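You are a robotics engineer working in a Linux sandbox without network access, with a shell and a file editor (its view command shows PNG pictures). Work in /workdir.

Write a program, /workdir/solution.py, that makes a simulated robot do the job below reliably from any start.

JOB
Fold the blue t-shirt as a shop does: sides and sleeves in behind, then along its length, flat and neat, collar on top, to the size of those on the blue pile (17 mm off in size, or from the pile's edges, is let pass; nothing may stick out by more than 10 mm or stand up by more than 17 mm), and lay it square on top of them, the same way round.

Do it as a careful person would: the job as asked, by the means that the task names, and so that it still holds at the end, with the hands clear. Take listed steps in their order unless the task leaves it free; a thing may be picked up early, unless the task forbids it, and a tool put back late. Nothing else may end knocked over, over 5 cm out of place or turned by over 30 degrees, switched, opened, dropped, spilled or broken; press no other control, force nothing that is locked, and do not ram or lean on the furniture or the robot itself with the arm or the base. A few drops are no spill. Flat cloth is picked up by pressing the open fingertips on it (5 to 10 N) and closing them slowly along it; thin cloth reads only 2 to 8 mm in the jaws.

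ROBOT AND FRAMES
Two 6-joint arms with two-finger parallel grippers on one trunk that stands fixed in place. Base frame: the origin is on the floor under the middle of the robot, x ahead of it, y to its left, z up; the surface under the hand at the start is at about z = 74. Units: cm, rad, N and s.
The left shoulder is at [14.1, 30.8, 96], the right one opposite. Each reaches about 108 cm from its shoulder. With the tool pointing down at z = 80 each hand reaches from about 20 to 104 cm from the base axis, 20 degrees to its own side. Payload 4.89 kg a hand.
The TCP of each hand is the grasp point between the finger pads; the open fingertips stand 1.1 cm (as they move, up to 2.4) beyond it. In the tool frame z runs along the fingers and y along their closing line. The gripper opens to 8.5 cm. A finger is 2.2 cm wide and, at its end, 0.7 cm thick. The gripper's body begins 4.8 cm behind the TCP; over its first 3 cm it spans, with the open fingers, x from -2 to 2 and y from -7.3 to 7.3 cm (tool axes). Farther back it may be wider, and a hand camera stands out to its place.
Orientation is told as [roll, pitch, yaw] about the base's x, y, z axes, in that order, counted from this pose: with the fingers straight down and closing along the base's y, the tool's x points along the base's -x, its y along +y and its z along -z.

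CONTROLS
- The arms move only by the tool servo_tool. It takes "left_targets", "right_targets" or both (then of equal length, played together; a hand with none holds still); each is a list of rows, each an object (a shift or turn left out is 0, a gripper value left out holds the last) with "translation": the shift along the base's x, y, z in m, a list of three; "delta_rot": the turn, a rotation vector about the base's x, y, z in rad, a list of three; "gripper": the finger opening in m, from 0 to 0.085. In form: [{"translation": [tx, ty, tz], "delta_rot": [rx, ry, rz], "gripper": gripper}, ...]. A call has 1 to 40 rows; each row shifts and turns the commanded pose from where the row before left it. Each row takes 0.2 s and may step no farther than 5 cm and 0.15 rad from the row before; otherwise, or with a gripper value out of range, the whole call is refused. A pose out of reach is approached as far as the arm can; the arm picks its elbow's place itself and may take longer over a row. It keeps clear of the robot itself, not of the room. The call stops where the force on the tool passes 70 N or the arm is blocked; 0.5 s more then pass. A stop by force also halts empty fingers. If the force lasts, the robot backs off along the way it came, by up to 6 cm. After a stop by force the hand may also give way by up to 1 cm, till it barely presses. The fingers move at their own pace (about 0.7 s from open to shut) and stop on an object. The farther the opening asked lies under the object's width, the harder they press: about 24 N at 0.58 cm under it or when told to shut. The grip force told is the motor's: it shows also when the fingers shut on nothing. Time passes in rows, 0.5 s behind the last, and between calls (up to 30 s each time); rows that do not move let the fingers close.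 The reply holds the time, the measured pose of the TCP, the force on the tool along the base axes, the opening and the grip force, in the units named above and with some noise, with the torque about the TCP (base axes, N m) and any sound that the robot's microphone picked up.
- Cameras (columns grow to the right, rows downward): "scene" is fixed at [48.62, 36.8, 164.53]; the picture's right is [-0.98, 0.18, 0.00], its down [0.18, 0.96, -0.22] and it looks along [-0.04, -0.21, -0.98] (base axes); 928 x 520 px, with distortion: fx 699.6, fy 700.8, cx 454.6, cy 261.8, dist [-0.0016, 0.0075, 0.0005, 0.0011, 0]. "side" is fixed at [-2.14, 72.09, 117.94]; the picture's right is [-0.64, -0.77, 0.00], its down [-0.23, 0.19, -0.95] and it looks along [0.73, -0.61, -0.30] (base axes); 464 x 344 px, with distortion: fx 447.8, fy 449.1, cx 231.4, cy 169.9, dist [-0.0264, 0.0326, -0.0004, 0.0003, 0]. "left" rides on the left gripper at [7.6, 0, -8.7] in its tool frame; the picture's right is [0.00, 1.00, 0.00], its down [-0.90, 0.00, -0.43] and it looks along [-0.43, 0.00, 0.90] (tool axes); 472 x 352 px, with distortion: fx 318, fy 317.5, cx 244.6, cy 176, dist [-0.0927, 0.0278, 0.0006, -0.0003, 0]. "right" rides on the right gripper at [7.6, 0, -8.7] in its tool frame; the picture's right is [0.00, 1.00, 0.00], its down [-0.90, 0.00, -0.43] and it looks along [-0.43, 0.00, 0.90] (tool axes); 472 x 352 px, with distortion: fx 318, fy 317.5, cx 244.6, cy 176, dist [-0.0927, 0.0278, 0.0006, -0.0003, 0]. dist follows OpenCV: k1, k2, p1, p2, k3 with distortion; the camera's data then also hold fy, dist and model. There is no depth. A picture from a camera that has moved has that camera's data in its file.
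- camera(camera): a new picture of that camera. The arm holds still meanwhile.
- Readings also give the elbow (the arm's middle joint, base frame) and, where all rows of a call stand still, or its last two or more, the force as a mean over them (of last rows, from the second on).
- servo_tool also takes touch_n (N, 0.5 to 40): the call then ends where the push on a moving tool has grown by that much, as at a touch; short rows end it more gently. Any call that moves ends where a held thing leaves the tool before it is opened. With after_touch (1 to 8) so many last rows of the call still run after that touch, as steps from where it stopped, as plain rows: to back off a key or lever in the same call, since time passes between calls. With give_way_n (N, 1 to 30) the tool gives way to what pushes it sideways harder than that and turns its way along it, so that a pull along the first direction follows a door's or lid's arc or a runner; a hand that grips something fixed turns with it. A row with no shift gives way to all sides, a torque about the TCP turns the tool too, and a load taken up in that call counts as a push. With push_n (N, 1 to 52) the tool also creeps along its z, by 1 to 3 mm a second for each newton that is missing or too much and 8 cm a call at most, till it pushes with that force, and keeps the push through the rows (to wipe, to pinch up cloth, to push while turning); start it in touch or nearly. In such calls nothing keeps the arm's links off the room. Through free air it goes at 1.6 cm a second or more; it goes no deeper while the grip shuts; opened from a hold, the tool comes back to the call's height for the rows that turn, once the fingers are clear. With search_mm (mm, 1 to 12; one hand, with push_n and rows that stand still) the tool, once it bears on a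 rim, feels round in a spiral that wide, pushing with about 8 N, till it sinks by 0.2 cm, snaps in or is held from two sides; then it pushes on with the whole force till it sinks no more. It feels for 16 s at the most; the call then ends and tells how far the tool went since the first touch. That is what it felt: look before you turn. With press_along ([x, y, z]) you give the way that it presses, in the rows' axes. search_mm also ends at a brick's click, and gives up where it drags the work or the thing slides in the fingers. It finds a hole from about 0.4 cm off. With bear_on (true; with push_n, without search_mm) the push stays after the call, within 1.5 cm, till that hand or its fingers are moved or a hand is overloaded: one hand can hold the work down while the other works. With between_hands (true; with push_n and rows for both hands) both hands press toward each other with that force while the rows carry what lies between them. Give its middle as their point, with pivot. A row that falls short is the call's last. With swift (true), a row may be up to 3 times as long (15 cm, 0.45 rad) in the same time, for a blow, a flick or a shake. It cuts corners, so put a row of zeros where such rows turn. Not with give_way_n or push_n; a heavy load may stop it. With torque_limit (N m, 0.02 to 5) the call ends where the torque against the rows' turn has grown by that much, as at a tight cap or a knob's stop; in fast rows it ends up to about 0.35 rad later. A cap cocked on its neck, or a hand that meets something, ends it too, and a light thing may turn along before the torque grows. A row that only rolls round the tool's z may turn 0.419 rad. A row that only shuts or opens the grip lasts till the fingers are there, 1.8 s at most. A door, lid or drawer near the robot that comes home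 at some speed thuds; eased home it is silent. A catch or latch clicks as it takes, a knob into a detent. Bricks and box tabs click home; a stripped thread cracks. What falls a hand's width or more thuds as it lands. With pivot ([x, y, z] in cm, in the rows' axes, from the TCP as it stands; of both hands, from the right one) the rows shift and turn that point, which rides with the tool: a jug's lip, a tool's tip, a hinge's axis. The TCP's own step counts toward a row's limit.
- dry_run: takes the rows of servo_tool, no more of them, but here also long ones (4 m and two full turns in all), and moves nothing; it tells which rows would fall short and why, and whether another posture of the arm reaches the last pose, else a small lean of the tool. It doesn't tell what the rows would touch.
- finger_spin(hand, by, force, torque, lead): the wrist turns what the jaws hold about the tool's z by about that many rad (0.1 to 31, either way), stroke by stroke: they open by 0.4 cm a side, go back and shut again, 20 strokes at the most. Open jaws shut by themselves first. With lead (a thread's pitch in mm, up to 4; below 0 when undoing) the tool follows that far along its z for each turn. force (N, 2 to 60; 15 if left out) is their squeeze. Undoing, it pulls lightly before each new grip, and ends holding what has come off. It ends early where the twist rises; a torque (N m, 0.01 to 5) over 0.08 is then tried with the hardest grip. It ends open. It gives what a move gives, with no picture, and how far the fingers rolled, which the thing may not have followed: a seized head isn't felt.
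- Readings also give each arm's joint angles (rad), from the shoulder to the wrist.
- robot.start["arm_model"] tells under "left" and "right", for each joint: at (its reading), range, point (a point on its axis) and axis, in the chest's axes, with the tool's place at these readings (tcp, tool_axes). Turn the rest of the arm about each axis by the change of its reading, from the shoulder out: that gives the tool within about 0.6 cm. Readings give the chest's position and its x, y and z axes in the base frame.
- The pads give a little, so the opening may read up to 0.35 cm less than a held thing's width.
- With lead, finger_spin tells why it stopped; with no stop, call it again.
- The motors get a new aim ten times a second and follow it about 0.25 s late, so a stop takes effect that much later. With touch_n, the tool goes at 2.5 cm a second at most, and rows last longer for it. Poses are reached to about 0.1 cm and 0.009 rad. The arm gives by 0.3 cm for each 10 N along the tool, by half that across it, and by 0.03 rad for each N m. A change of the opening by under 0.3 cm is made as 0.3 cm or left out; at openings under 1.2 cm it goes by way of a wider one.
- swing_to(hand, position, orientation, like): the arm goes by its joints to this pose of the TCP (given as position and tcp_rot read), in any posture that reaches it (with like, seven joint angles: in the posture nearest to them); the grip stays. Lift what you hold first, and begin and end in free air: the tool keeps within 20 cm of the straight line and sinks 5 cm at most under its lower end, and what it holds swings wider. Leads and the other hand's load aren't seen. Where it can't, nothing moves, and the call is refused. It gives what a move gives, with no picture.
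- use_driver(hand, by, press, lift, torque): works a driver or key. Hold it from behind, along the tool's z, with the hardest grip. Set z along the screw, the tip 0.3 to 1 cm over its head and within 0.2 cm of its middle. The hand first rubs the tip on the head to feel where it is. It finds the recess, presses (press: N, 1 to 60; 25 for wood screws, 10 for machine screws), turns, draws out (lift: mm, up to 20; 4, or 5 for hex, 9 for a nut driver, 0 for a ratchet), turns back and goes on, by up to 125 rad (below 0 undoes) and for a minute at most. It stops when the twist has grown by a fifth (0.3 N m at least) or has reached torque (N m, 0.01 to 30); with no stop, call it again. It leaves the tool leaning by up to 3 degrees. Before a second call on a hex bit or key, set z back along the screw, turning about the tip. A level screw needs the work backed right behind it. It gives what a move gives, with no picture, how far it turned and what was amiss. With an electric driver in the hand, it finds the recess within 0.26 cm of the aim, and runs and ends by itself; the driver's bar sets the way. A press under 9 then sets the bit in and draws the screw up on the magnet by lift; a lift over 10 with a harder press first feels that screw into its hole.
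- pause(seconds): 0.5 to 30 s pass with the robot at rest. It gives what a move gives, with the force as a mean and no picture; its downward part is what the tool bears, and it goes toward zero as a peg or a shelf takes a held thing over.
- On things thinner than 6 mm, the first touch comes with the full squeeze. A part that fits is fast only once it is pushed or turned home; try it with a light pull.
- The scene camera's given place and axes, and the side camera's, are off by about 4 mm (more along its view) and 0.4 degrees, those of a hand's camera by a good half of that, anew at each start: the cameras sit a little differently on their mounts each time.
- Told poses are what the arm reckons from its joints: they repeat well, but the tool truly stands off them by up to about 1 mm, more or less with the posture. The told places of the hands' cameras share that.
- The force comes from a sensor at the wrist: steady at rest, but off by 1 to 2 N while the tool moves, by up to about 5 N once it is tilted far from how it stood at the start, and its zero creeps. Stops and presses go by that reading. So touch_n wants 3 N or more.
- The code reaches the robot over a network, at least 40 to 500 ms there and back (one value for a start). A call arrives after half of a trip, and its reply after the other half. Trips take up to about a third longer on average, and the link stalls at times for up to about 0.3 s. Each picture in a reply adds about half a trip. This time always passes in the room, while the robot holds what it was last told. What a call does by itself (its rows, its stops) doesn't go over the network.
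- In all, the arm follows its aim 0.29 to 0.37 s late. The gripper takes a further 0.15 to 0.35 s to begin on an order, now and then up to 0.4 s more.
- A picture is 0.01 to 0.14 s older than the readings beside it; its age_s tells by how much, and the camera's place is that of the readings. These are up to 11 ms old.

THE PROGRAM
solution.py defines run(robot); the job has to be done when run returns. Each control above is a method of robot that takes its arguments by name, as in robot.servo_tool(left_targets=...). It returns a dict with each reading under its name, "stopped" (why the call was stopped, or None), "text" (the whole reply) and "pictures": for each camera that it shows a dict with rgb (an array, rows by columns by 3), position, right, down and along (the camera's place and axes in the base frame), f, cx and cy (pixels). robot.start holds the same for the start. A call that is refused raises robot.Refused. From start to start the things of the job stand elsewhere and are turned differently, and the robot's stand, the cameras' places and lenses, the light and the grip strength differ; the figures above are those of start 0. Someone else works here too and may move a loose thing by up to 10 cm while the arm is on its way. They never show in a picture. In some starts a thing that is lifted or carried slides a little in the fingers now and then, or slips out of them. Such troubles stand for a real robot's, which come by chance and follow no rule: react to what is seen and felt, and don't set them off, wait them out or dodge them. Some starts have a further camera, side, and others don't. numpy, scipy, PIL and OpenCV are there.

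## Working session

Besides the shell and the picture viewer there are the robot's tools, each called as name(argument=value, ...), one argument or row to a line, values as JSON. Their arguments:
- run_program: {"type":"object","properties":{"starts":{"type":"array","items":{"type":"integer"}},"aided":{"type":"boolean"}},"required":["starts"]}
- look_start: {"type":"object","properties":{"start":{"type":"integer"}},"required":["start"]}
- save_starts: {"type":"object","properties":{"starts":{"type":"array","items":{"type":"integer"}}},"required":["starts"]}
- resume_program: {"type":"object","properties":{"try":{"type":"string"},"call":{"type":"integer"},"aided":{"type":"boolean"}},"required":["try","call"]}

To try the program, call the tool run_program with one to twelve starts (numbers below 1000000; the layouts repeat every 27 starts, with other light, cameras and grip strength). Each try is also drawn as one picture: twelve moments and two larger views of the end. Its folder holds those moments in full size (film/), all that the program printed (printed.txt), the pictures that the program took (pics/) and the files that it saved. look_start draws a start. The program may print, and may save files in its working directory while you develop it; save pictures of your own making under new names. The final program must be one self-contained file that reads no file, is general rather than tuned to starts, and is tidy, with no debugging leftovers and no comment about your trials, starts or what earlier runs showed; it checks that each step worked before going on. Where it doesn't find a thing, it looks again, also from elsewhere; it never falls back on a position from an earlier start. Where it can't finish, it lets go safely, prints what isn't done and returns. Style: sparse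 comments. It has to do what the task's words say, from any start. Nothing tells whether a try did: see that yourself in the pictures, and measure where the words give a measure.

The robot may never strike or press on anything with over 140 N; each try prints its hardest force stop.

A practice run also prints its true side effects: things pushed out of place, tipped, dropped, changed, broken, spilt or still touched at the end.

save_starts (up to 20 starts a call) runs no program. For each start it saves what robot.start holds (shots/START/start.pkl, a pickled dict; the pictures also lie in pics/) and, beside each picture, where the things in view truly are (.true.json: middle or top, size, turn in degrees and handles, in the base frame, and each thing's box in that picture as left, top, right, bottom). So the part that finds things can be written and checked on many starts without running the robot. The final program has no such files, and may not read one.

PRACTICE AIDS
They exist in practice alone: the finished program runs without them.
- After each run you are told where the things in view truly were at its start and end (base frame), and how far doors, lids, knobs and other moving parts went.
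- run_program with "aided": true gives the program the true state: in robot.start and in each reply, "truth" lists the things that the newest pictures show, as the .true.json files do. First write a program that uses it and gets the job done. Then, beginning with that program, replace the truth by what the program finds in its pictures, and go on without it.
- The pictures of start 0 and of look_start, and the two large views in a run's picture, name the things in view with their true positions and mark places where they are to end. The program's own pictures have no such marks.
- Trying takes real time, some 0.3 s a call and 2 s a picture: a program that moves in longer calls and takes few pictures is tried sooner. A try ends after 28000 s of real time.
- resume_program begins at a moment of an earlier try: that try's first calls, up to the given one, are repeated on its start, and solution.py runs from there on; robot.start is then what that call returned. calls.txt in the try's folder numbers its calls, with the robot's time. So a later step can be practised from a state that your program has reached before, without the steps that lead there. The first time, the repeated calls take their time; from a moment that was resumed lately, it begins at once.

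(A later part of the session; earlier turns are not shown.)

```bash
cd /workdir; ls runs | tail -30; wc -l src/*.py; cat src/v1.py; cat src/dev.py
```

```text
017_start87
017_start89
017_start90
017_start92
017_start94
017_start96
018_start34
018_start37
018_start39
018_start41
018_start43
018_start44
018_start45
018_start46
018_start47
018_start48
018_start51
018_start55
019_start110
019_start31
019_start33
019_start35
019_start36
019_start38
019_start40
019_start42
019_start49
019_start50
019_start52
019_start53
  324 src/a_rig.py
  164 src/b_sight.py
  605 src/c_job.py
   87 src/dev.py
  103 src/mock.py
   34 src/stereo.py
   37 src/v1.py
   75 src/view.py
 1429 total

_run = run
all_reliefs()
_survey = Folder.survey
def _survey2(f):
    _survey(f)
    key = min(VARIANTS, key=lambda k: norm(np.array(PILES[k]) - f.pile.middle))
    for name, value in VARIANTS[key].items():
        if "." in name:
            a, b = name.split("."); globals()[a][b] = value
        else:
            globals()[name] = value
    log("layout", key, VARIANTS[key]); print("layout", key)
Folder.survey = _survey2
PILES = {0: (51.5,77.9), 1: (73,68.3), 2: (91,40), 3: (57.2,65.9), 4: (68.2,47.5), 6: (59.5,34.8), 7: (53.6,84.5), 8: (49.3,78.3), 9: (48,84.3), 10: (63,74.4), 11: (52.2,73.4), 12: (58.5,65.7), 13: (71.7,32.9), 14: (52.3,75.3), 15: (42.2,21.7), 16: (44.2,68), 17: (58,36.3), 18: (58.6,72.9), 19: (52.7,60.4), 20: (49.4,80.9), 21: (64.2,38), 22: (65,59.9), 23: (63.5,55.6), 24: (66.3,74), 25: (49.4,72.5), 26: (71.5,43)}
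A = {}; B = {"DRAG.offset": 0.8, "DRAG.slant": 0.08, "DRAG.lean": 0.2}; C = {"DRAG.offset": -0.4, "DRAG.turn": 0.04}
VARIANTS = {11: A, 13: A, 25: A, 2: A, 4: B, 22: B, 26: B, 9: B, 6: C, 15: C, 8: C, 23: C}
_stack = Folder.stack
def _stack2(f, *a):
    _stack(f, *a)
    pile = f.pile
    def see():
        _check(f, np.zeros(2))
        f.rig.tag = "smooth"; relief_views(f, pile.middle, 82.5, pile.along); f.rig.tag = None
    f.smooth(pile, 5.8, -3.2, 1.5 * pile.across); see()
    ways = [-1.0 * pile.across, -1.2 * pile.along, 1.2 * pile.along]
    k = int(pile.middle[0] * 7) % 3
    for i in (k, (k + 1) % 3):
        log("right stroke", i)
        f.smooth(pile, -6.5, -4.0, ways[i]); see()
Folder.stack = _stack2
def run(robot):
    try:
        _run(robot)
    except TimeUp:
        print("time up")
    print("real", round(time.time() - _T0))


import time, pickle, json, traceback
_T0 = time.time()
CAP = 2800
class TimeUp(Exception): pass
def log(*a):
    with open("log.txt", "a") as f:
        print("[%4.0f]" % (time.time() - _T0), *[np.round(np.asarray(x, float), 2).tolist() if isinstance(x, (np.ndarray, float, np.floating)) else x for x in a], file=f)
_servo = Rig.servo
def _logged(self, rows, **o):
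    _servo(self, rows, **o)
    r = self.last
    if time.time() - _T0 > CAP: raise TimeUp()
    self.calls = getattr(self, "calls", 0) + 1
    extra = [l for l in r["text"].split("\n") if l and not l.startswith(("left_", "right_", "chest", "time", "left joints", "right joints"))]
    log("#%d t=%.1f n=%d" % (self.calls, r["time"], len(next(iter(rows.values())))), o or "", *[(h[0], r[h + "_position"], r[h + "_opening"], r[h + "_contact_force"]) for h in rows], *extra)
Rig.servo = _logged
def _picture(self, camera):
    r = self.robot.camera(camera=camera)
    self.calls = getattr(self, "calls", 0) + 1
    t = [x for x in r.get("truth") or [] if x["name"] == "blue t-shirt"]
    log("#%d pic" % self.calls, camera, *[(x["centre"], x["top_z"]) for x in t])
    pic = r["pictures"][camera]
    if type(self.robot).__name__ != "Mock":
        pickle.dump(dict(pic=pic, pose=self.pose(camera) if camera in HANDS else None, truth=r.get("truth"), camera=camera, tag=getattr(self, "tag", None), by=[f.name for f in traceback.extract_stack()][-7:-1]), open("p%03d.pkl" % self.calls, "wb"))
    return pic
Rig.picture = _picture
_ARM = {'left': {'point': [[6.0, 42.0, 0.0], [8.95, 28.52, 0.0], [8.95, 28.52, 0.0], [3.4, 40.71, 42.41], [40.27, 48.77, 31.8], [42.98, 36.36, 31.8], [52.76, 38.49, 21.81]], 'axis': [[0.0, 0.0, -1.0], [-0.2134, 0.977, 0.0], [0.0, 0.0, 0.0], [-0.2134, 0.977, 0.0], [0.2134, -0.977, 0.0], [0.977, 0.2134, 0.0008], [-0.0009, 0.0005, 1.0]], 'tcp': [52.77, 38.49, 7.6]}, 'right': {'point': [[6.0, -42.0, 0.0], [3.12, -28.5, 0.0], [3.12, -28.5, 0.0], [14.6, -39.45, 41.55], [51.75, -31.52, 31.87], [49.1, -19.1, 31.87], [58.86, -17.02, 21.85]], 'axis': [[0.0, 0.0, 1.0], [-0.2087, 0.978, 0.0], [0.0, 0.0, 0.0], [-0.2087, 0.978, 0.0], [0.2087, -0.978, 0.0], [-0.978, -0.2087, 0.0019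], [-0.0019, -0.0004, -1.0]], 'tcp': [58.83, -17.02, 7.64]}}
_init = Rig.__init__
def _init2(self, robot):
    robot.start.setdefault("arm_model", _ARM)
    robot.start.setdefault("chest position", [0, 0, 96])
    _init(self, robot)
Rig.__init__ = _init2
def side_view(f, target, offsets=((-8, -30, 12),)):
    rig = f.rig
    for off in offsets:
        eye = np.asarray(target) + off
        for hand in HANDS:
            d = unit((np.asarray(target) - eye)[:2])
            for a in (0, .5, -.5, 1, -1, 1.57, -1.57, np.pi):
                along = unit(target - eye); right = unit(cross(along, UP)); down = cross(along, right)
                right, down = right * np.cos(a) + down * np.sin(a), down * np.cos(a) - right * np.sin(a)
                R = Rot.from_matrix(np.column_stack([right, down, along]) @ CAMERA_AXES.T).as_matrix()
                pose = eye - R @ CAMERA_AT, R
                if R[2, 2] < -0.6 and pose[0][2] > 87 and all(rig.balls(hand, (pose[0] + k * UP, R)) is not None for k in (0, 3)) and rig.spares_other(hand, [pose]):
                    other = HANDS[hand == "left"]
                    rig.travel({hand: pose, other: rig.park(hand, [pose])})
                    rig.picture(hand)
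                    return

def relief_views(f, middle, z, ahead=AHEAD, height=31):
    rig = f.rig
    views = {hand: f.viewpoint(hand, middle, z - TABLE + height, ahead) for hand in HANDS}
    hand = min(HANDS, key=lambda h: views[h][0] - 0.1 * SIDE[h] * (middle[1] + 12))
    other = HANDS[hand == "left"]
    p, R = views[hand][1]
    rig.travel({hand: (p, R), other: rig.home(other, middle[1])}, grip=OPEN)
    for a, b in ((0, 0), (-3, 5), (2, 6), (2, -6), (-3, -5)):
        q = p + at(a * ahead + b * perp(ahead), 0)
        if rig.balls(hand, (q, R)) is not None:
            rig.move({hand: [(q, R)] * 2}); rig.picture(hand)

def with_relief(name, where, tag=None):
    old = getattr(Folder, name)
    def new(f, *a, **k):
        r = old(f, *a, **k)
        f.rig.tag = tag or name; relief_views(f, *where(f, r)); f.rig.tag = None
        log("relief", name)
        return r
    setattr(Folder, name, new)
def all_reliefs():
    with_relief("fold_sides", lambda f, r: (r[1].place(0, 9), 76))
    with_relief("line_up", lambda f, r: (r[1].middle, 76.5, r[1].along))
    with_relief("lies_square", lambda f, r: (f.pile.middle, 82.5, f.pile.along), "check")

_check = Folder.lies_square
def _check2(f, *a):
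    r = _check(f, *a)
    f.rig.tag = "side"
    pile = f.pile
    for u, v in ((-30, -4), (-22, 24), (-4, -28)):
        side_view(f, at(pile.middle, pile.top), offsets=[at(u * pile.across + v * pile.along, z) for z in (13, 17, 22)])
    f.rig.tag = None
    return r
Folder.lies_square = _check2
```

```bash
cd /workdir; cat src/c_job.py
```

```text
SHIRT_LENGTH = 42.5
HEM_WIDTH = 30.8
BODY_WIDTH = 32.2
SIDE_ALLOWANCE = -0.1
TAPER = 0.3
LENGTH_ALLOWANCE = 1.6
SIDE_FOLD = dict(bite=1.8, opening=2.8, scoop=0.1)
SIDE_WIPE = (1.35, 1.9)
LENGTH_FOLD = dict(bite=4.0, opening=5.2, scoop=0.15, wipe=2.2)
DRAG = dict(bite=3.5, opening=5.5, tilt=0.5, offset=0.0, height=6.2, lag=1.3, slant=0.0, lean=0.3, turn=0.06)
DRIFT = 0.35
UNWIND = 0.3
FIRST = 1


def stances(across, twists=(0.0,)):
    """(cost, R) for tools that close about along across, upright or leant about that line."""
    for twist, lean, half in itertools.product(twists, np.arange(-4, 5), (0, np.pi)):
        yaw = wrap(bearing(across) - np.pi / 2 + twist + half)
        yield abs(twist) + 0.25 * abs(lean) + 0.08 * abs(yaw), spin(UP, yaw) @ DOWN @ spin([0, 1, 0], 0.16 * lean)


def pinch_job(xy, inward, opening, level=0.0):
    """Ways that pinch the cloth at xy, that far above the table, and lift it."""
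    job = []
    for cost, R in stances(inward, (0, 0.3, -0.3, 0.6, -0.6, 0.9, -0.9, 1.25, -1.25, 1.57)):
        poses = footing(xy, R, opening), footing(xy, R), footing(xy, R)
        job.append((cost, [(p + (level + lift) * UP, R) for (p, _), lift in zip(poses, (0, 0, 7))]))
    return job


def fold_job(edge, inward, beyond, drift, land, bite, opening, scoop, wipe):
    """Ways that pinch the cloth's edge, take it over a crease that far in and stroke it down."""
    grip, arm = edge + bite * inward, beyond - bite
    axis = cross(at(inward, 0), -UP)
    job = []
    for (cost, upright), last in itertools.product(stances(inward, (0, 0.25, -0.25, 0.5, -0.5)), (0.5, 0.2, -0.1)):
        closing = upright[:2, 1] * np.sign(upright[:2, 1] @ inward)
        R = spin(cross(at(closing, 0), UP), scoop) @ upright
        floor = TABLE + 1.1 * abs(upright[2, 0])
        way = [footing(grip - (opening / 2 - 1.5 * scoop) * closing, R, opening), footing(grip - 0.15 * closing, R)]
        for s in np.linspace(0, 1, 7)[1:]:
            cos = np.cos(np.pi * s)
            xy = grip + arm * (1 - cos * (0.75 + 0.25 * abs(cos))) * inward + min(2 * s, 1) * drift
            way.append(tip_pose(at(xy, floor + 0.8 * arm * np.sin(np.pi * s) + land * s), spin(axis, s * (last + scoop)) @ R))
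        R = spin(axis, min(last, 0)) @ upright
        way += [tip_pose(at(xy + d * inward, floor + z), R) for d, z in ((0, wipe), (bite + 1.5, wipe), (bite + 2.5, 6))]
        job.append((cost + 2 * (0.5 - last), way))
    return job


def widths(patch, shirt, rows):
    return patch.extent(shirt, 0, 1, rows) + patch.extent(shirt, 0, -1, rows)


def lies_flat(patch, shirt, slack):
    """Tells whether the shirt lies on its front with its full width, its shoulders and its sleeves out."""
    missing = BODY_WIDTH - widths(patch, shirt, np.arange(2, 21))
    shoulders = patch.extent(shirt, 1, 1, [-12, -7.5, -4, 4, 7.5, 12]) / SHIRT_LENGTH
    sleeves = [patch.extent(shirt, 0, side, np.arange(26, 34)).max() for side in (1, -1)]
    log("flat?", missing[::3], shirt.length, shoulders, np.array(sleeves), patch.area)  #D
    return (patch.motif is None and abs(shirt.along[0]) > 0.96
            and abs(missing).mean() < 0.55 + slack and abs(missing).max() < 1.1 + slack
            and min(sleeves) > 0.4 * SHIRT_LENGTH and (shoulders > [0.85, 0.89, 0.94, 0.94, 0.89, 0.85]).all())


def loose_corners(patch, trail):
    """Two corners of a shirt that was laid down trailing that way, at the end that hung free."""
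    tips = patch.tips()
    for angles in ((0.8, -0.8), (0, 1.75)) if trail is not None else ():
        corners = [tips[(tips @ heading(bearing(trail) + angle)).argmax()] for angle in angles]
        if norm(corners[0] - corners[1]) > 20:
            return corners
    return patch.ends()


class Folder:
    def __init__(self, robot):
        self.rig = Rig(robot)
        self.edge = self.pile = self.spot = self.seen_at = self.trail = None
        self.plain = {}

    # Looking

    def plan(self, hand, middle, z, hide_pile=True, pic=None, **size):
        rig = self.rig
        pic = pic or rig.picture(hand)
        blocks = finger_blocks(rig.pose(hand), rig.opening(hand))
        if hide_pile and self.pile:
            blocks.append(np.array([at(xy, h) for xy in self.pile.corners(1.2) for h in (TABLE, self.pile.top)]))
        plan = Plan(pic, unhidden(pic, blocks), middle, z, self.plain.get(hand), **size)
        self.plain[hand] = plan.plain
        return plan

    def viewpoint(self, hand, target, height, ahead=AHEAD):
        """(how far it stands back, pose) of the nearest view from above that the hand can take."""
        home = unit(self.rig.arm[hand].base[:2] - target)
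        for back in sorted(np.arange(-20, 70, 2.0), key=abs):
            p, R = camera_pose(at(target + back * home, TABLE + height), at(target + 0.12 * height * ahead, TABLE), ahead)
            if all(self.rig.balls(hand, (p + d * at(-home, 1), R)) is not None for d in (-1, 1)):
                return abs(back), (p, R)
        return np.inf, self.rig.home(hand)

    def look(self, target, height, z, ahead=AHEAD, **options):
        """Looks down on a place with one hand while the other keeps out of the way."""
        views = {hand: self.viewpoint(hand, target, height, ahead) for hand in HANDS}
        hand = min(HANDS, key=lambda h: views[h][0] - 0.1 * SIDE[h] * (target[1] + 12))
        self.rig.travel({hand: views[hand][1], OTHER[hand]: self.rig.home(OTHER[hand], target[1])}, grip=OPEN)
        return self.plan(hand, target, z, **options)

    def find(self, guess, height, z, what="shirt", **options):
        """The patch of cloth nearest to guess, looked at again from elsewhere till all of it shows."""
        for rise, shift in ((0, (0, 0)), (4, (0, 0)), (10, (4, -6)), (16, (-4, 8))):
            patches = self.look(guess + shift, min(height + rise, 72), z, **options).patches()
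            if patches:
                patch = min(patches, key=lambda p: norm(p.middle - guess))
                if patch.whole:
                    return patch
                guess = patch.middle
        if not patches:
            raise Trouble(f"the {what} is not to be seen")
        return patch

    def shirt(self, height=62.0, z=0.4):
        patch = self.find(self.seen_at, height, TABLE + z)
        self.seen_at = patch.middle
        return patch

    def survey(self):
        """Finds the table's near edge, the pile and the loose shirt, and picks the spot to work on."""
        things, edges = [], []
        for out, left, right in ((0, 50, -10), (34, 50, -10), (22, 85, 20), (22, 5, -60)):
            x = max(38.0, self.edge + out) if self.edge else 38.0 + out / 2
            places = {"left": np.array([x, left]), "right": np.array([x, right])}
            self.rig.travel({hand: self.viewpoint(hand, places[hand], 62.0)[1] for hand in HANDS}, grip=OPEN)
            for hand in HANDS:
                pic = self.rig.picture(hand)
                edges.append(self.plan(hand, places[hand] + [12, 0], TABLE, pic=pic, half=48, cell=0.4).near_edge())
                things += self.plan(hand, places[hand] + [12, 0], TABLE + 4, pic=pic, half=56, cell=0.3).patches()
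            log("survey", np.array(edges), [(np.round(t.middle).tolist(), int(t.area), bool(t.whole), t.motif is not None, round(float(t.squareness), 2)) for t in things])  #D
            if max(edges)[0] > 0.1:
                self.edge = max(edges)[1]
                self.rig.wall = self.edge + FREE_DEPTH
            pile = max((t for t in things if t.motif is not None), key=lambda t: t.squareness + t.whole, default=None)
            loose = [t for t in things if pile and norm(t.middle - pile.middle) > 17]
            if self.edge and loose:
                self.seen_at = max(loose, key=lambda t: t.area).middle
                self.measure_pile(pile.middle)
                y = min(0.0, self.pile.corners()[:, 1].min() - 29)
                clear_of_arms = 18 + np.sqrt(max(29 ** 2 - max(30 - abs(y), 0) ** 2, 16 ** 2))
                self.spot = np.array([max(np.clip(46, self.edge + 2.5, self.edge + 9), clear_of_arms), y])
                log("edge, spot", self.edge, self.spot)  #D
                return
        raise Trouble("the table, the pile and the shirt were not all found")

    def measure_pile(self, guess):
        """Measures the pile's top shirt; its height comes from two views of its motif."""
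        def view(target, height, z, **options):
            patch = self.find(target, height, z, "pile", hide_pile=False, **options)
            if patch.motif is None:
                raise Trouble("the pile's top shirt doesn't show")
            return patch

        if self.pile is None:
            aside = self.look(guess + [0, -16], 50.0, TABLE + 5, hide_pile=False).patches()
            above = view(guess, 50.0, TABLE + 5)
            aside = [p for p in aside if p.motif is not None and norm(p.motif - above.motif) < 6]
            if not aside:
                raise Trouble("the pile's height can't be told")
            top = crossing(above, aside[0])[2] + 0.7
            box = above.box(above.middle - above.motif)
        else:
            top, box = self.pile.top, self.pile
        for _ in range(3):
            patch = view(box.middle, top - TABLE + 34, top - 1.7, ahead=box.along if box.along[0] > 0 else -box.along)
            before, box = box, patch.box(patch.middle - patch.motif)
            if norm(box.middle - before.middle) < 3:
                break
        box.top = top
        self.pile = box
        self.rig.pile = Box(box.middle, box.along, box.width + 1.5, box.length + 1.5, top)
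        log("pile", box.middle, np.degrees(bearing(box.along)), box.width, box.length, top, box.local(patch.motif))  #D

    def unmoved(self, patch, hand, xy):
        """Tells whether the cloth under the hand still lies as it did in patch."""
        plan = self.plan(hand, xy, patch.plan.z, half=10)
        near = plan.seen & (norm(plan.xy - xy) < 5.5)
        changed = (plan.cloth != (patch.plan.sample(patch.mask, plan.xy) > 0.5))[near]
        log("changed", float(changed.mean()) if changed.size else None, changed.size)  #D
        return changed.sum() <= 0.3 * changed.size

    # Handling

    def press(self, ways, opening, patch, push):
        """Sets the open fingertips on the first pose of each way; gives the rows that bring the push to that force.

        Gives None if the cloth no longer lies as it did in patch."""
        rig = self.rig
        others = {OTHER[h]: rig.park(h, way) for h, way in ways.items()}
        rig.travel({**others, **{h: (way[0][0] + 6 * UP, way[0][1]) for h, way in ways.items()}}, grip=opening)
        hand, way = next(iter(ways.items()))
        if patch and not self.unmoved(patch, hand, way[1][0][:2]):
            return self.press(ways, opening, None, push) if norm(self.shirt().middle - patch.middle) < 1.2 else None
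        zero = {h: rig.push(h) for h in ways}
        rig.move({h: [(way[0][0] + d * UP, way[0][1]) for d in (1.0, 0.12)] for h, way in ways.items()}, speed=2.5)
        return {h: [nudge(np.clip(0.035 * (rig.push(h) - zero[h] - push), -0.25, 0.8) * UP)] for h in ways}

    def grasp(self, ways, opening, patch=None, push=6.5, least=0.08):
        """Presses the open fingertips on the first pose of each way and shuts them on the way to the second."""
        rows = self.press(ways, opening, patch, push)
        if rows is None:
            return False
        openings = np.linspace(opening, 0, 6)
        for h, ((p, R), (q, _), *_) in ways.items():
            tips = np.linspace(p + tip_length(opening) * R[:, 2], q + tip_length(0) * R[:, 2], 6)
            shifts = np.diff(tips - tip_length(openings)[:, None] * R[:, 2], axis=0)
            rows[h] += [*(nudge(d, gripper=w / 100) for d, w in zip(shifts, openings[1:])), nudge(0)]
        self.rig.servo(rows)
        if all(self.rig.holds(h, least) for h in ways):
            return True
        self.let_go(ways, opening)
        return False

    def let_go(self, hands, opening=4.0):
        poses = {h: self.rig.pose(h) for h in hands}
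        self.rig.move({h: [(p + d * UP, R) for d in (0.1, 0.2, 0.3, 0.4, 6)] for h, (p, R) in poses.items()}, grip=opening)

    def set_down(self):
        """Lowers what the hands still hold, drawing it out along the table, and lets it go."""
        rig = self.rig
        poses = {h: rig.pose(h) for h in HANDS if rig.opening(h) < 2.5}
        self.trail = None
        if poses:
            x, _, z = np.mean([p for p, _ in poses.values()], 0)
            drop = max(z - self.pile.top - 4, 0)
            sweep = np.clip(x + 0.8 * drop * np.sign(self.spot[0] + 21 - x), self.spot[0], max(x, self.spot[0] + 36)) - x
            rig.move({h: [rig.reaching(h, p + [sweep if drop else 0, 0, -drop], R)] for h, (p, R) in poses.items()})
            self.let_go(poses)

    def carry(self, ways, speed, **options):
        """Moves hands that hold cloth and checks that they still do."""
        arrived = self.rig.move(ways, speed, **options)
        if not all(map(self.rig.holds, ways)) or not (arrived or "touch_n" in options):
            self.set_down()
            raise Trouble("the shirt slipped from the fingers or the arm was stopped")

    def release(self, ways, opening=3.0):
        """Opens the fingers and goes on through the last three poses of each way."""
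        self.rig.move({h: [self.rig.pose(h)] * 3 + way[-3:] for h, way in ways.items()}, speed=1.5, grip=opening)

    def stroke(self, jobs, patch, opening, speed):
        """Makes a fold; tells whether the cloth was there to be pinched."""
        ways = self.rig.choose(jobs)
        if ways is None:
            raise Trouble("the hands can't reach the fold")
        if not self.grasp(ways, opening, patch):
            return False
        self.carry({h: way[2:-3] for h, way in ways.items()}, speed)
        self.release(ways)
        return True

    def slide(self, box, path, turn=0.0, thick=3.0):
        """Presses on cloth with open fingers and slides it, turning it by turn, with its middle along path."""
        rig = self.rig
        shares = np.cumsum(norm(np.diff([box.middle, *path], axis=0)) + 0.1)
        shares /= shares[-1]
        best = np.inf, None, None
        for hand, back, side, start in itertools.product(HANDS, (0, 3, 6), (0, 1), np.arange(-6, 7) * np.pi / 6):
            whole = turn - side * 2 * np.pi * np.sign(turn)
            over = UNWIND * np.clip(whole / 0.6, -1, 1)
            yaw = rig.arm[hand].swing(at(path[-1], 0), DOWN) + start - whole
            cost = 0.1 * back + 0.4 * abs(whole) + 0.03 * abs(start - whole / 2) - 0.004 * SIDE[hand] * path[-1][1]
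            way = []
            for xy, turned in zip([box.middle, *path, path[-1]], [0, *(whole + over) * shares, whole]):
                p = at(xy - back * heading(bearing(box.along) + turned), TABLE + 2.2)
                if cost >= best[0] or abs(yaw + turned - rig.arm[hand].swing(p, DOWN)) > 2.8:
                    break
                p, R = rig.reaching(hand, p, spin(UP, yaw + turned) @ DOWN)
< truncated lines 281-350 >
...(patch)
        if ways is None or not self.grasp(ways, 4.0, patch):
            return False
        left, right = (ways[h][1][0][:2] for h in HANDS)
        body_ahead = perp(left - right) @ (patch.middle - right) < 0
        self.seen_at = self.spot + [SHIRT_LENGTH / 2, 0]
        self.hang_and_lay(-1 if by_hem and body_ahead == (patch.motif is None) else 1, by_hem)
        return True

    def shove(self, patch):
        """Slides the shirt toward the middle of the spot."""
        way = self.spot + [SHIRT_LENGTH / 2, 0] - patch.middle
        self.slide(Box(patch.middle, AHEAD), [patch.middle + unit(way) * np.clip(norm(way), 7, 22)], thick=8)

    def stretch(self, patch, shirt):
        """Presses on both sides where the body is narrowest and draws them apart, which opens a pleat."""
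        low, high = (widths(patch, shirt, np.arange(v, v + 9)).mean() for v in (3, 12))
        rows = np.array([7.0, 16.0]) + 5 * (high < low - 0.2)
        pull = np.clip(BODY_WIDTH - min(low, high), 0, 5) / 2 + 0.7
        jobs = []
        for side in (1, -1):
            a, b = (shirt.place(side * (patch.extent(shirt, 0, side, v) - 0.5), v) for v in rows)
            jobs.append([(cost, [footing((a + b) / 2 + d * side * shirt.across, R, OPEN) for d in (0, pull)])
                         for cost, R in stances(b - a)])
        ways = self.rig.choose(jobs)
        moves = ways and self.press(ways, OPEN, patch, 6.0)
        log("stretch", low, high, pull, bool(moves))  #D
        if moves:
            for h, ((p, _), (q, _)) in ways.items():
                moves[h] += [nudge((q - p) / 4)] * 4 + [nudge(0), nudge(UP), nudge(4 * UP)]
            self.rig.servo(moves)

    def spread(self, afresh):
        """Lays the shirt out flat on its front; gives its patch and box."""
        by_hem, stretched = 0, False
        for attempt in range(18):
            patch = self.shirt(50.0, 0.8) if attempt == 0 else self.shirt(64.0)
            hems = patch.hems() if patch.area > 0.35 * SHIRT_LENGTH ** 2 else []
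            fit, hem = max(hems, key=lambda option: option[0] - 0.01 * abs(option[1].width - HEM_WIDTH), default=(0, None))
            shirt = patch.spread(hem) if fit > 0.85 else None
            log("spread", attempt, patch.area, np.array([e[0] for e in hems[:3]]), fit, patch.motif, patch.outline[:, 0].min() - self.edge)  #D
            placed = norm(patch.middle - self.spot - [SHIRT_LENGTH / 2, 0]) < 9 and (attempt > 0 or not afresh)
            if shirt and placed and lies_flat(patch, shirt, 0.3 * stretched + 0.15 * max(attempt - 5, 0)):
                return patch, shirt
            stretched = bool(shirt) and not stretched and 26 < shirt.width < BODY_WIDTH - 0.4
            try:
                if patch.outline[:, 0].min() < self.edge + 0.4:
                    self.shove(patch)
                    stretched = False
                elif stretched:
                    self.stretch(patch, shirt)
                elif fit > 0.8 and by_hem < (3 if fit > 0.92 else 1):
                    spots = [(patch.corner(hem, side) - 1.9 * side * hem.across, hem.along) for side in (1, -1)]
                    by_hem += self.lay_by(patch, spots, True)
                elif self.lay_by(patch, [(tip + 0.7 * patch.inward(tip), patch.inward(tip)) for tip in loose_corners(patch, self.trail)]):
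                    by_hem = 0
            except Trouble as trouble:
                log("trouble", str(trouble))  #D
                self.set_down()
                by_hem = 0
        raise Trouble("the shirt could not be spread")

    # Folding

    def half_width(self, v):
        return self.pile.width / 2 + SIDE_ALLOWANCE + TAPER * (v / SHIRT_LENGTH - 0.7)

    def fold_side(self, patch, shirt, side, extra):
        """Folds one side with its sleeve in."""
        sleeve = np.arange(33, 36.1, 0.5)
        rows = np.array([2.0, sleeve[patch.extent(shirt, 0, side, sleeve).argmax()] - 1.4])
        creases = self.half_width(rows) + extra
        inward = -side * shirt.across + TAPER / SHIRT_LENGTH * shirt.along
        for attempt in range(5):
            beyond = patch.extent(shirt, 0, side, rows) - creases
            log("beyond", side, beyond)  #D
            if beyond.max() < 3:
                return patch
            grip = dict(SIDE_FOLD, wipe=SIDE_WIPE[side != FIRST])
            grip.update(bite=grip["bite"] + 0.4 * attempt, opening=grip["opening"] + 0.7 * attempt)
            jobs = [fold_job(shirt.place(side * (crease + b), v), inward, b, way * DRIFT * shirt.along, 1.3, **grip)
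                    for v, crease, b, way in zip(rows, creases, beyond, (-1, 1)) if b >= 3]
            kept = patch.extent(shirt, 0, -side, rows), patch.extent(shirt, 1, -1, -side * 5)
            self.stroke(jobs, patch, grip["opening"], 3.0)
            self.seen_at = shirt.place(0, SHIRT_LENGTH / 2)
            patch = self.shirt(58.0)
            log("kept", patch.extent(shirt, 0, -side, rows) - kept[0], patch.extent(shirt, 1, -1, -side * 5) - kept[1])  #D
            if max(*abs(patch.extent(shirt, 0, -side, rows) - kept[0]), abs(patch.extent(shirt, 1, -1, -side * 5) - kept[1])) > 2.5:
                raise Trouble("the shirt didn't stay in its place while it was folded")
        raise Trouble("a side of the shirt could not be folded in")

    def fold_sides(self, patch, shirt):
        patch = self.fold_side(patch, shirt, FIRST, np.array([0.0, 0.5]))
        rows = np.linspace(0.07, 0.82, 30) * SHIRT_LENGTH
        slope, first = FIRST * np.polyfit(rows, patch.extent(shirt, 0, FIRST, rows) - self.half_width(rows) + SIDE_ALLOWANCE + 0.2, 1)
        log("first crease", slope, first)  #D
        shirt = Box(shirt.place(first, 0), shirt.along + slope * shirt.across)
        patch = self.fold_side(patch, shirt, -FIRST, -0.2)
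        return patch, patch.box(shirt.along)

    def fold_length(self, patch, strip):
        """Folds the collar's half over the hem's."""
        for _ in range(4):
            log("strip", strip.middle, np.degrees(bearing(strip.along)), strip.width, strip.length)  #D
            crease = strip.length / 2 - self.pile.length - LENGTH_ALLOWANCE
            jobs = []
            for side in (1, -1):
                u = side * (min(patch.extent(strip, 0, side, strip.length / 2 - 6), strip.width / 2) - 1.8)
                v = patch.extent(strip, 1, 1, u)
                jobs.append(fold_job(strip.place(u, v), -strip.along, v - crease, side * DRIFT * strip.across, 2.2, **LENGTH_FOLD))
            if self.stroke(jobs, patch, LENGTH_FOLD["opening"], 4.0):
                self.seen_at = strip.place(0, crease - self.pile.length / 2)
                return self.folded()
            patch = self.shirt(58.0)
            strip = patch.box(strip.along)
        raise Trouble("the shirt could not be folded along its length")

    def folded(self, slack=0.0):
        """Looks at the folded shirt and checks its size and shape; gives its patch and box."""
        patch = self.shirt(42.0, 1.4)
        if patch.motif is None:
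            raise Trouble("the folded shirt doesn't show its front")
        box = patch.box(patch.middle - patch.motif)
        beyond = (abs(box.local(patch.outline)) - [box.width / 2, box.length / 2]).max()
        log("package", box.middle, np.degrees(bearing(box.along)), box.width, box.length, box.local(patch.motif), patch.squareness, beyond)  #D
        if max(abs(box.width - self.pile.width), abs(box.length - self.pile.length)) > 1.6 + slack or beyond > 1.5 + slack:
            raise Trouble("the folded shirt isn't of the pile's size and shape")
        return patch, box

    # Stacking

    def drag_job(self, box):
        """Ways that pinch the middle of the edge that faces the pile and draw the shirt onto the pile."""
        pile, bite, opening, height = self.goal(), DRAG["bite"], DRAG["opening"], DRAG["height"]
        grip = box.place(box.width / 2 - bite, DRAG["offset"])
        end = pile.place(box.width / 2 - bite + DRAG["lag"], DRAG["offset"])
        there = unit(end - grip)
        tips = [at(grip + 0.5 * there, TABLE + 4), at(grip + 3.5 * there, pile.top + 2.3),
                at(grip + (3.5 + 0.8 * height) * there, pile.top + height), at(end - 0.55 * height * there, pile.top + height),
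                at(end - 0.15 * height * there, pile.top + 0.9 + 0.35 * height), at(end, pile.top + 1.6)]
        job = []
        for tilt, side, lean in itertools.product(np.arange(0.2, 0.65, 0.1), (1, -1), np.arange(-3, 4) * 0.16):
            R, S = (pointing(at(lean * b.along - np.tan(t) * b.across, -1), bearing(b.across) + side * np.pi / 2)
                    for b, t in ((box, tilt), (pile, min(tilt, 0.35))))
            way = [footing(grip + (opening / 2 * np.cos(tilt) - 0.5) * box.across, R, opening), footing(grip + 0.3 * box.across, R)]
            roll = spin(at(pile.across, 0), -DRAG["lean"])
            way += [tip_pose(tip, T) for tip, T in zip(tips, (R, roll @ R, roll @ R, roll @ S, roll @ S, S))]
            way += [(way[-1][0] + at(d * pile.across, z), S) for d, z in ((-0.45, 0.25), (-0.4, 0.4), (1.5, 6))]
            job.append((abs(tilt - DRAG["tilt"]) + abs(lean) + 0.02 * abs(yaw_of(R)), way))
        return job

    def goal(self, more=0.0):
        """Where the shirt is aimed: on the pile, turned against the turn that it takes while it is drawn."""
        return Box(self.pile.middle, heading(bearing(self.pile.along) - DRAG["turn"] - more), top=self.pile.top)

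    def stage(self, box):
        """How far to the right of the pile's middle the shirt must lie for a hand to draw it onto the pile."""
        for reach in ((self.pile.width + box.width) / 2 + np.arange(7, 14, 0.5)) / np.cos(DRAG["slant"]):
            places = [Box(self.goal(DRAG["slant"]).place(d - reach, 0), self.goal().along, box.width, box.length) for d in (-0.8, 0.8)]
            if all(self.rig.choose([self.drag_job(place)]) for place in places):
                return reach
        raise Trouble("there is no room to draw the shirt onto the pile")

    def line_up(self, patch, box):
        """Turns the folded shirt the pile's way round and slides it beside the pile; gives its patch, box and the way on."""
        for _ in range(6):
            pile, reach = self.goal(DRAG["slant"]), self.stage(box)
            u, v = pile.local(box.middle)
            turn = wrap(bearing(self.goal().along) - bearing(box.along))
            log("off stage", u + reach, v, turn, reach)  #D
            if abs(v) < 1.2 and abs(turn) < 0.05 and abs(u + reach) < 3:
                ways = self.rig.choose([self.drag_job(box)])
                if ways:
                    return patch, box, ways
            angle = np.arctan2(v, -u)
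            first = np.sign(angle) * max(abs(angle) - np.arccos(min(reach / np.hypot(u, v), 1)), 0)
            path = [pile.place(-reach * np.cos(a), reach * np.sin(a)) for a in np.linspace(first, 0, 1 + int(abs(first) / 0.2 + 0.8))]
            there = path[0] - box.middle
            if abs(turn) > 0.6:
                path, there = [], unit(there) * np.clip(norm(there) - 5, 0, 16)
            self.slide(box, [*np.linspace(box.middle, box.middle + there, 6)[1:], *path[1:]], turn)
            if path:
                self.measure_pile(pile.middle)
            patch, box = self.folded(0.6)
        raise Trouble("the folded shirt could not be lined up with the pile")

    def smooth(self, box, u, v, by):
        """Presses lightly on the folded shirt that lies on box, at that place, and strokes it by that much."""
        rig = self.rig
        ways = rig.choose([[(cost, [tip_pose(at(box.place(u, v), box.top + z), R, OPEN) for z in (5.2, 1.3)])
                            for cost, R in stances(box.along)]])
        for hand, way in (ways or {}).items():
            rig.travel({hand: way[0], OTHER[hand]: rig.park(hand, way)}, grip=OPEN)
            rig.move({hand: way[1:]}, speed=0.3, touch_n=3)
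            log("touch at", rig.pose(hand)[0][2] - tip_length(OPEN) - box.top, rig.push(hand))  #D
            rig.servo({hand: [nudge(at(by, 0) / 3)] * 3 + [nudge(UP), nudge(4 * UP)]})

    def stack(self, patch, box):
        for least in (0.55, 0.5, 0.45, 0.3):
            patch, box, ways = self.line_up(patch, box)
            if self.grasp(ways, DRAG["opening"], patch, push=5.0, least=least):
                self.carry({h: way[2:-3] for h, way in ways.items()}, 2.5)
                self.release(ways, 3.5)
                if self.lies_square(box.local(patch.motif)):
                    return
                self.take_off()
                raise Trouble("the shirt didn't lie square on the pile")
            patch, box = self.folded(1.0)
            self.smooth(box, 5.5, -3.0, 1.2 * box.across)
            patch, box = self.folded(0.6)
        raise Trouble("the folded shirt could not be pinched")

    def lies_square(self, motif):
        """Tells whether the shirt, whose motif lay at that place of its box, lies on the pile within its edges."""
        pile = self.pile
        patch = self.find(pile.middle, pile.top - TABLE + 36, pile.top + 1.4, hide_pile=False, ahead=pile.along)
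        beyond = (abs(pile.local(patch.outline)) - [pile.width / 2, pile.length / 2]).max()
        box = patch.box(pile.along)  #D
        log("on pile", pile.local(box.middle), np.degrees(wrap(bearing(box.along) - bearing(pile.along))), box.width, box.length, patch.motif is not None and pile.local(patch.motif) - motif, beyond)  #D
        return patch.motif is not None and beyond < 2.2 and abs(pile.local(patch.motif) - motif).max() < 2.0

    def take_off(self):
        """Draws the shirt off the pile to the free part of the table."""
        pile = self.pile
        ways = self.rig.choose([pinch_job(pile.place(4 - pile.width / 2, 0), pile.across, 4.0, pile.top - TABLE + 0.5)])
        for _ in range(3):
            if ways and self.grasp(ways, 4.0):
                (hand, way), = ways.items()
                goal = pile.middle + 48 * unit(self.spot + [12, -10] - pile.middle)
                self.carry({hand: [way[2], self.rig.reaching(hand, at(goal, pile.top + 8), way[2][1])]}, 3.5)
                self.set_down()
                self.seen_at = goal
                return self.measure_pile(pile.middle)
        raise Trouble("the shirt lies askew on the pile and can't be taken off")

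    def work(self):
        self.survey()
        for attempt in range(4):
            try:
                patch, shirt = self.spread(afresh=attempt > 0)
                return self.stack(*self.fold_length(*self.fold_sides(patch, shirt)))
            except Trouble as trouble:
                log("again:", str(trouble))  #D
                self.set_down()
                if attempt == 3:
                    raise


def run(robot):
    folder = Folder(robot)
    try:
        folder.work()
    except Trouble as trouble:
        folder.set_down()
        print("Not done:", trouble)
    folder.rig.travel({hand: folder.rig.home(hand) for hand in HANDS})
```

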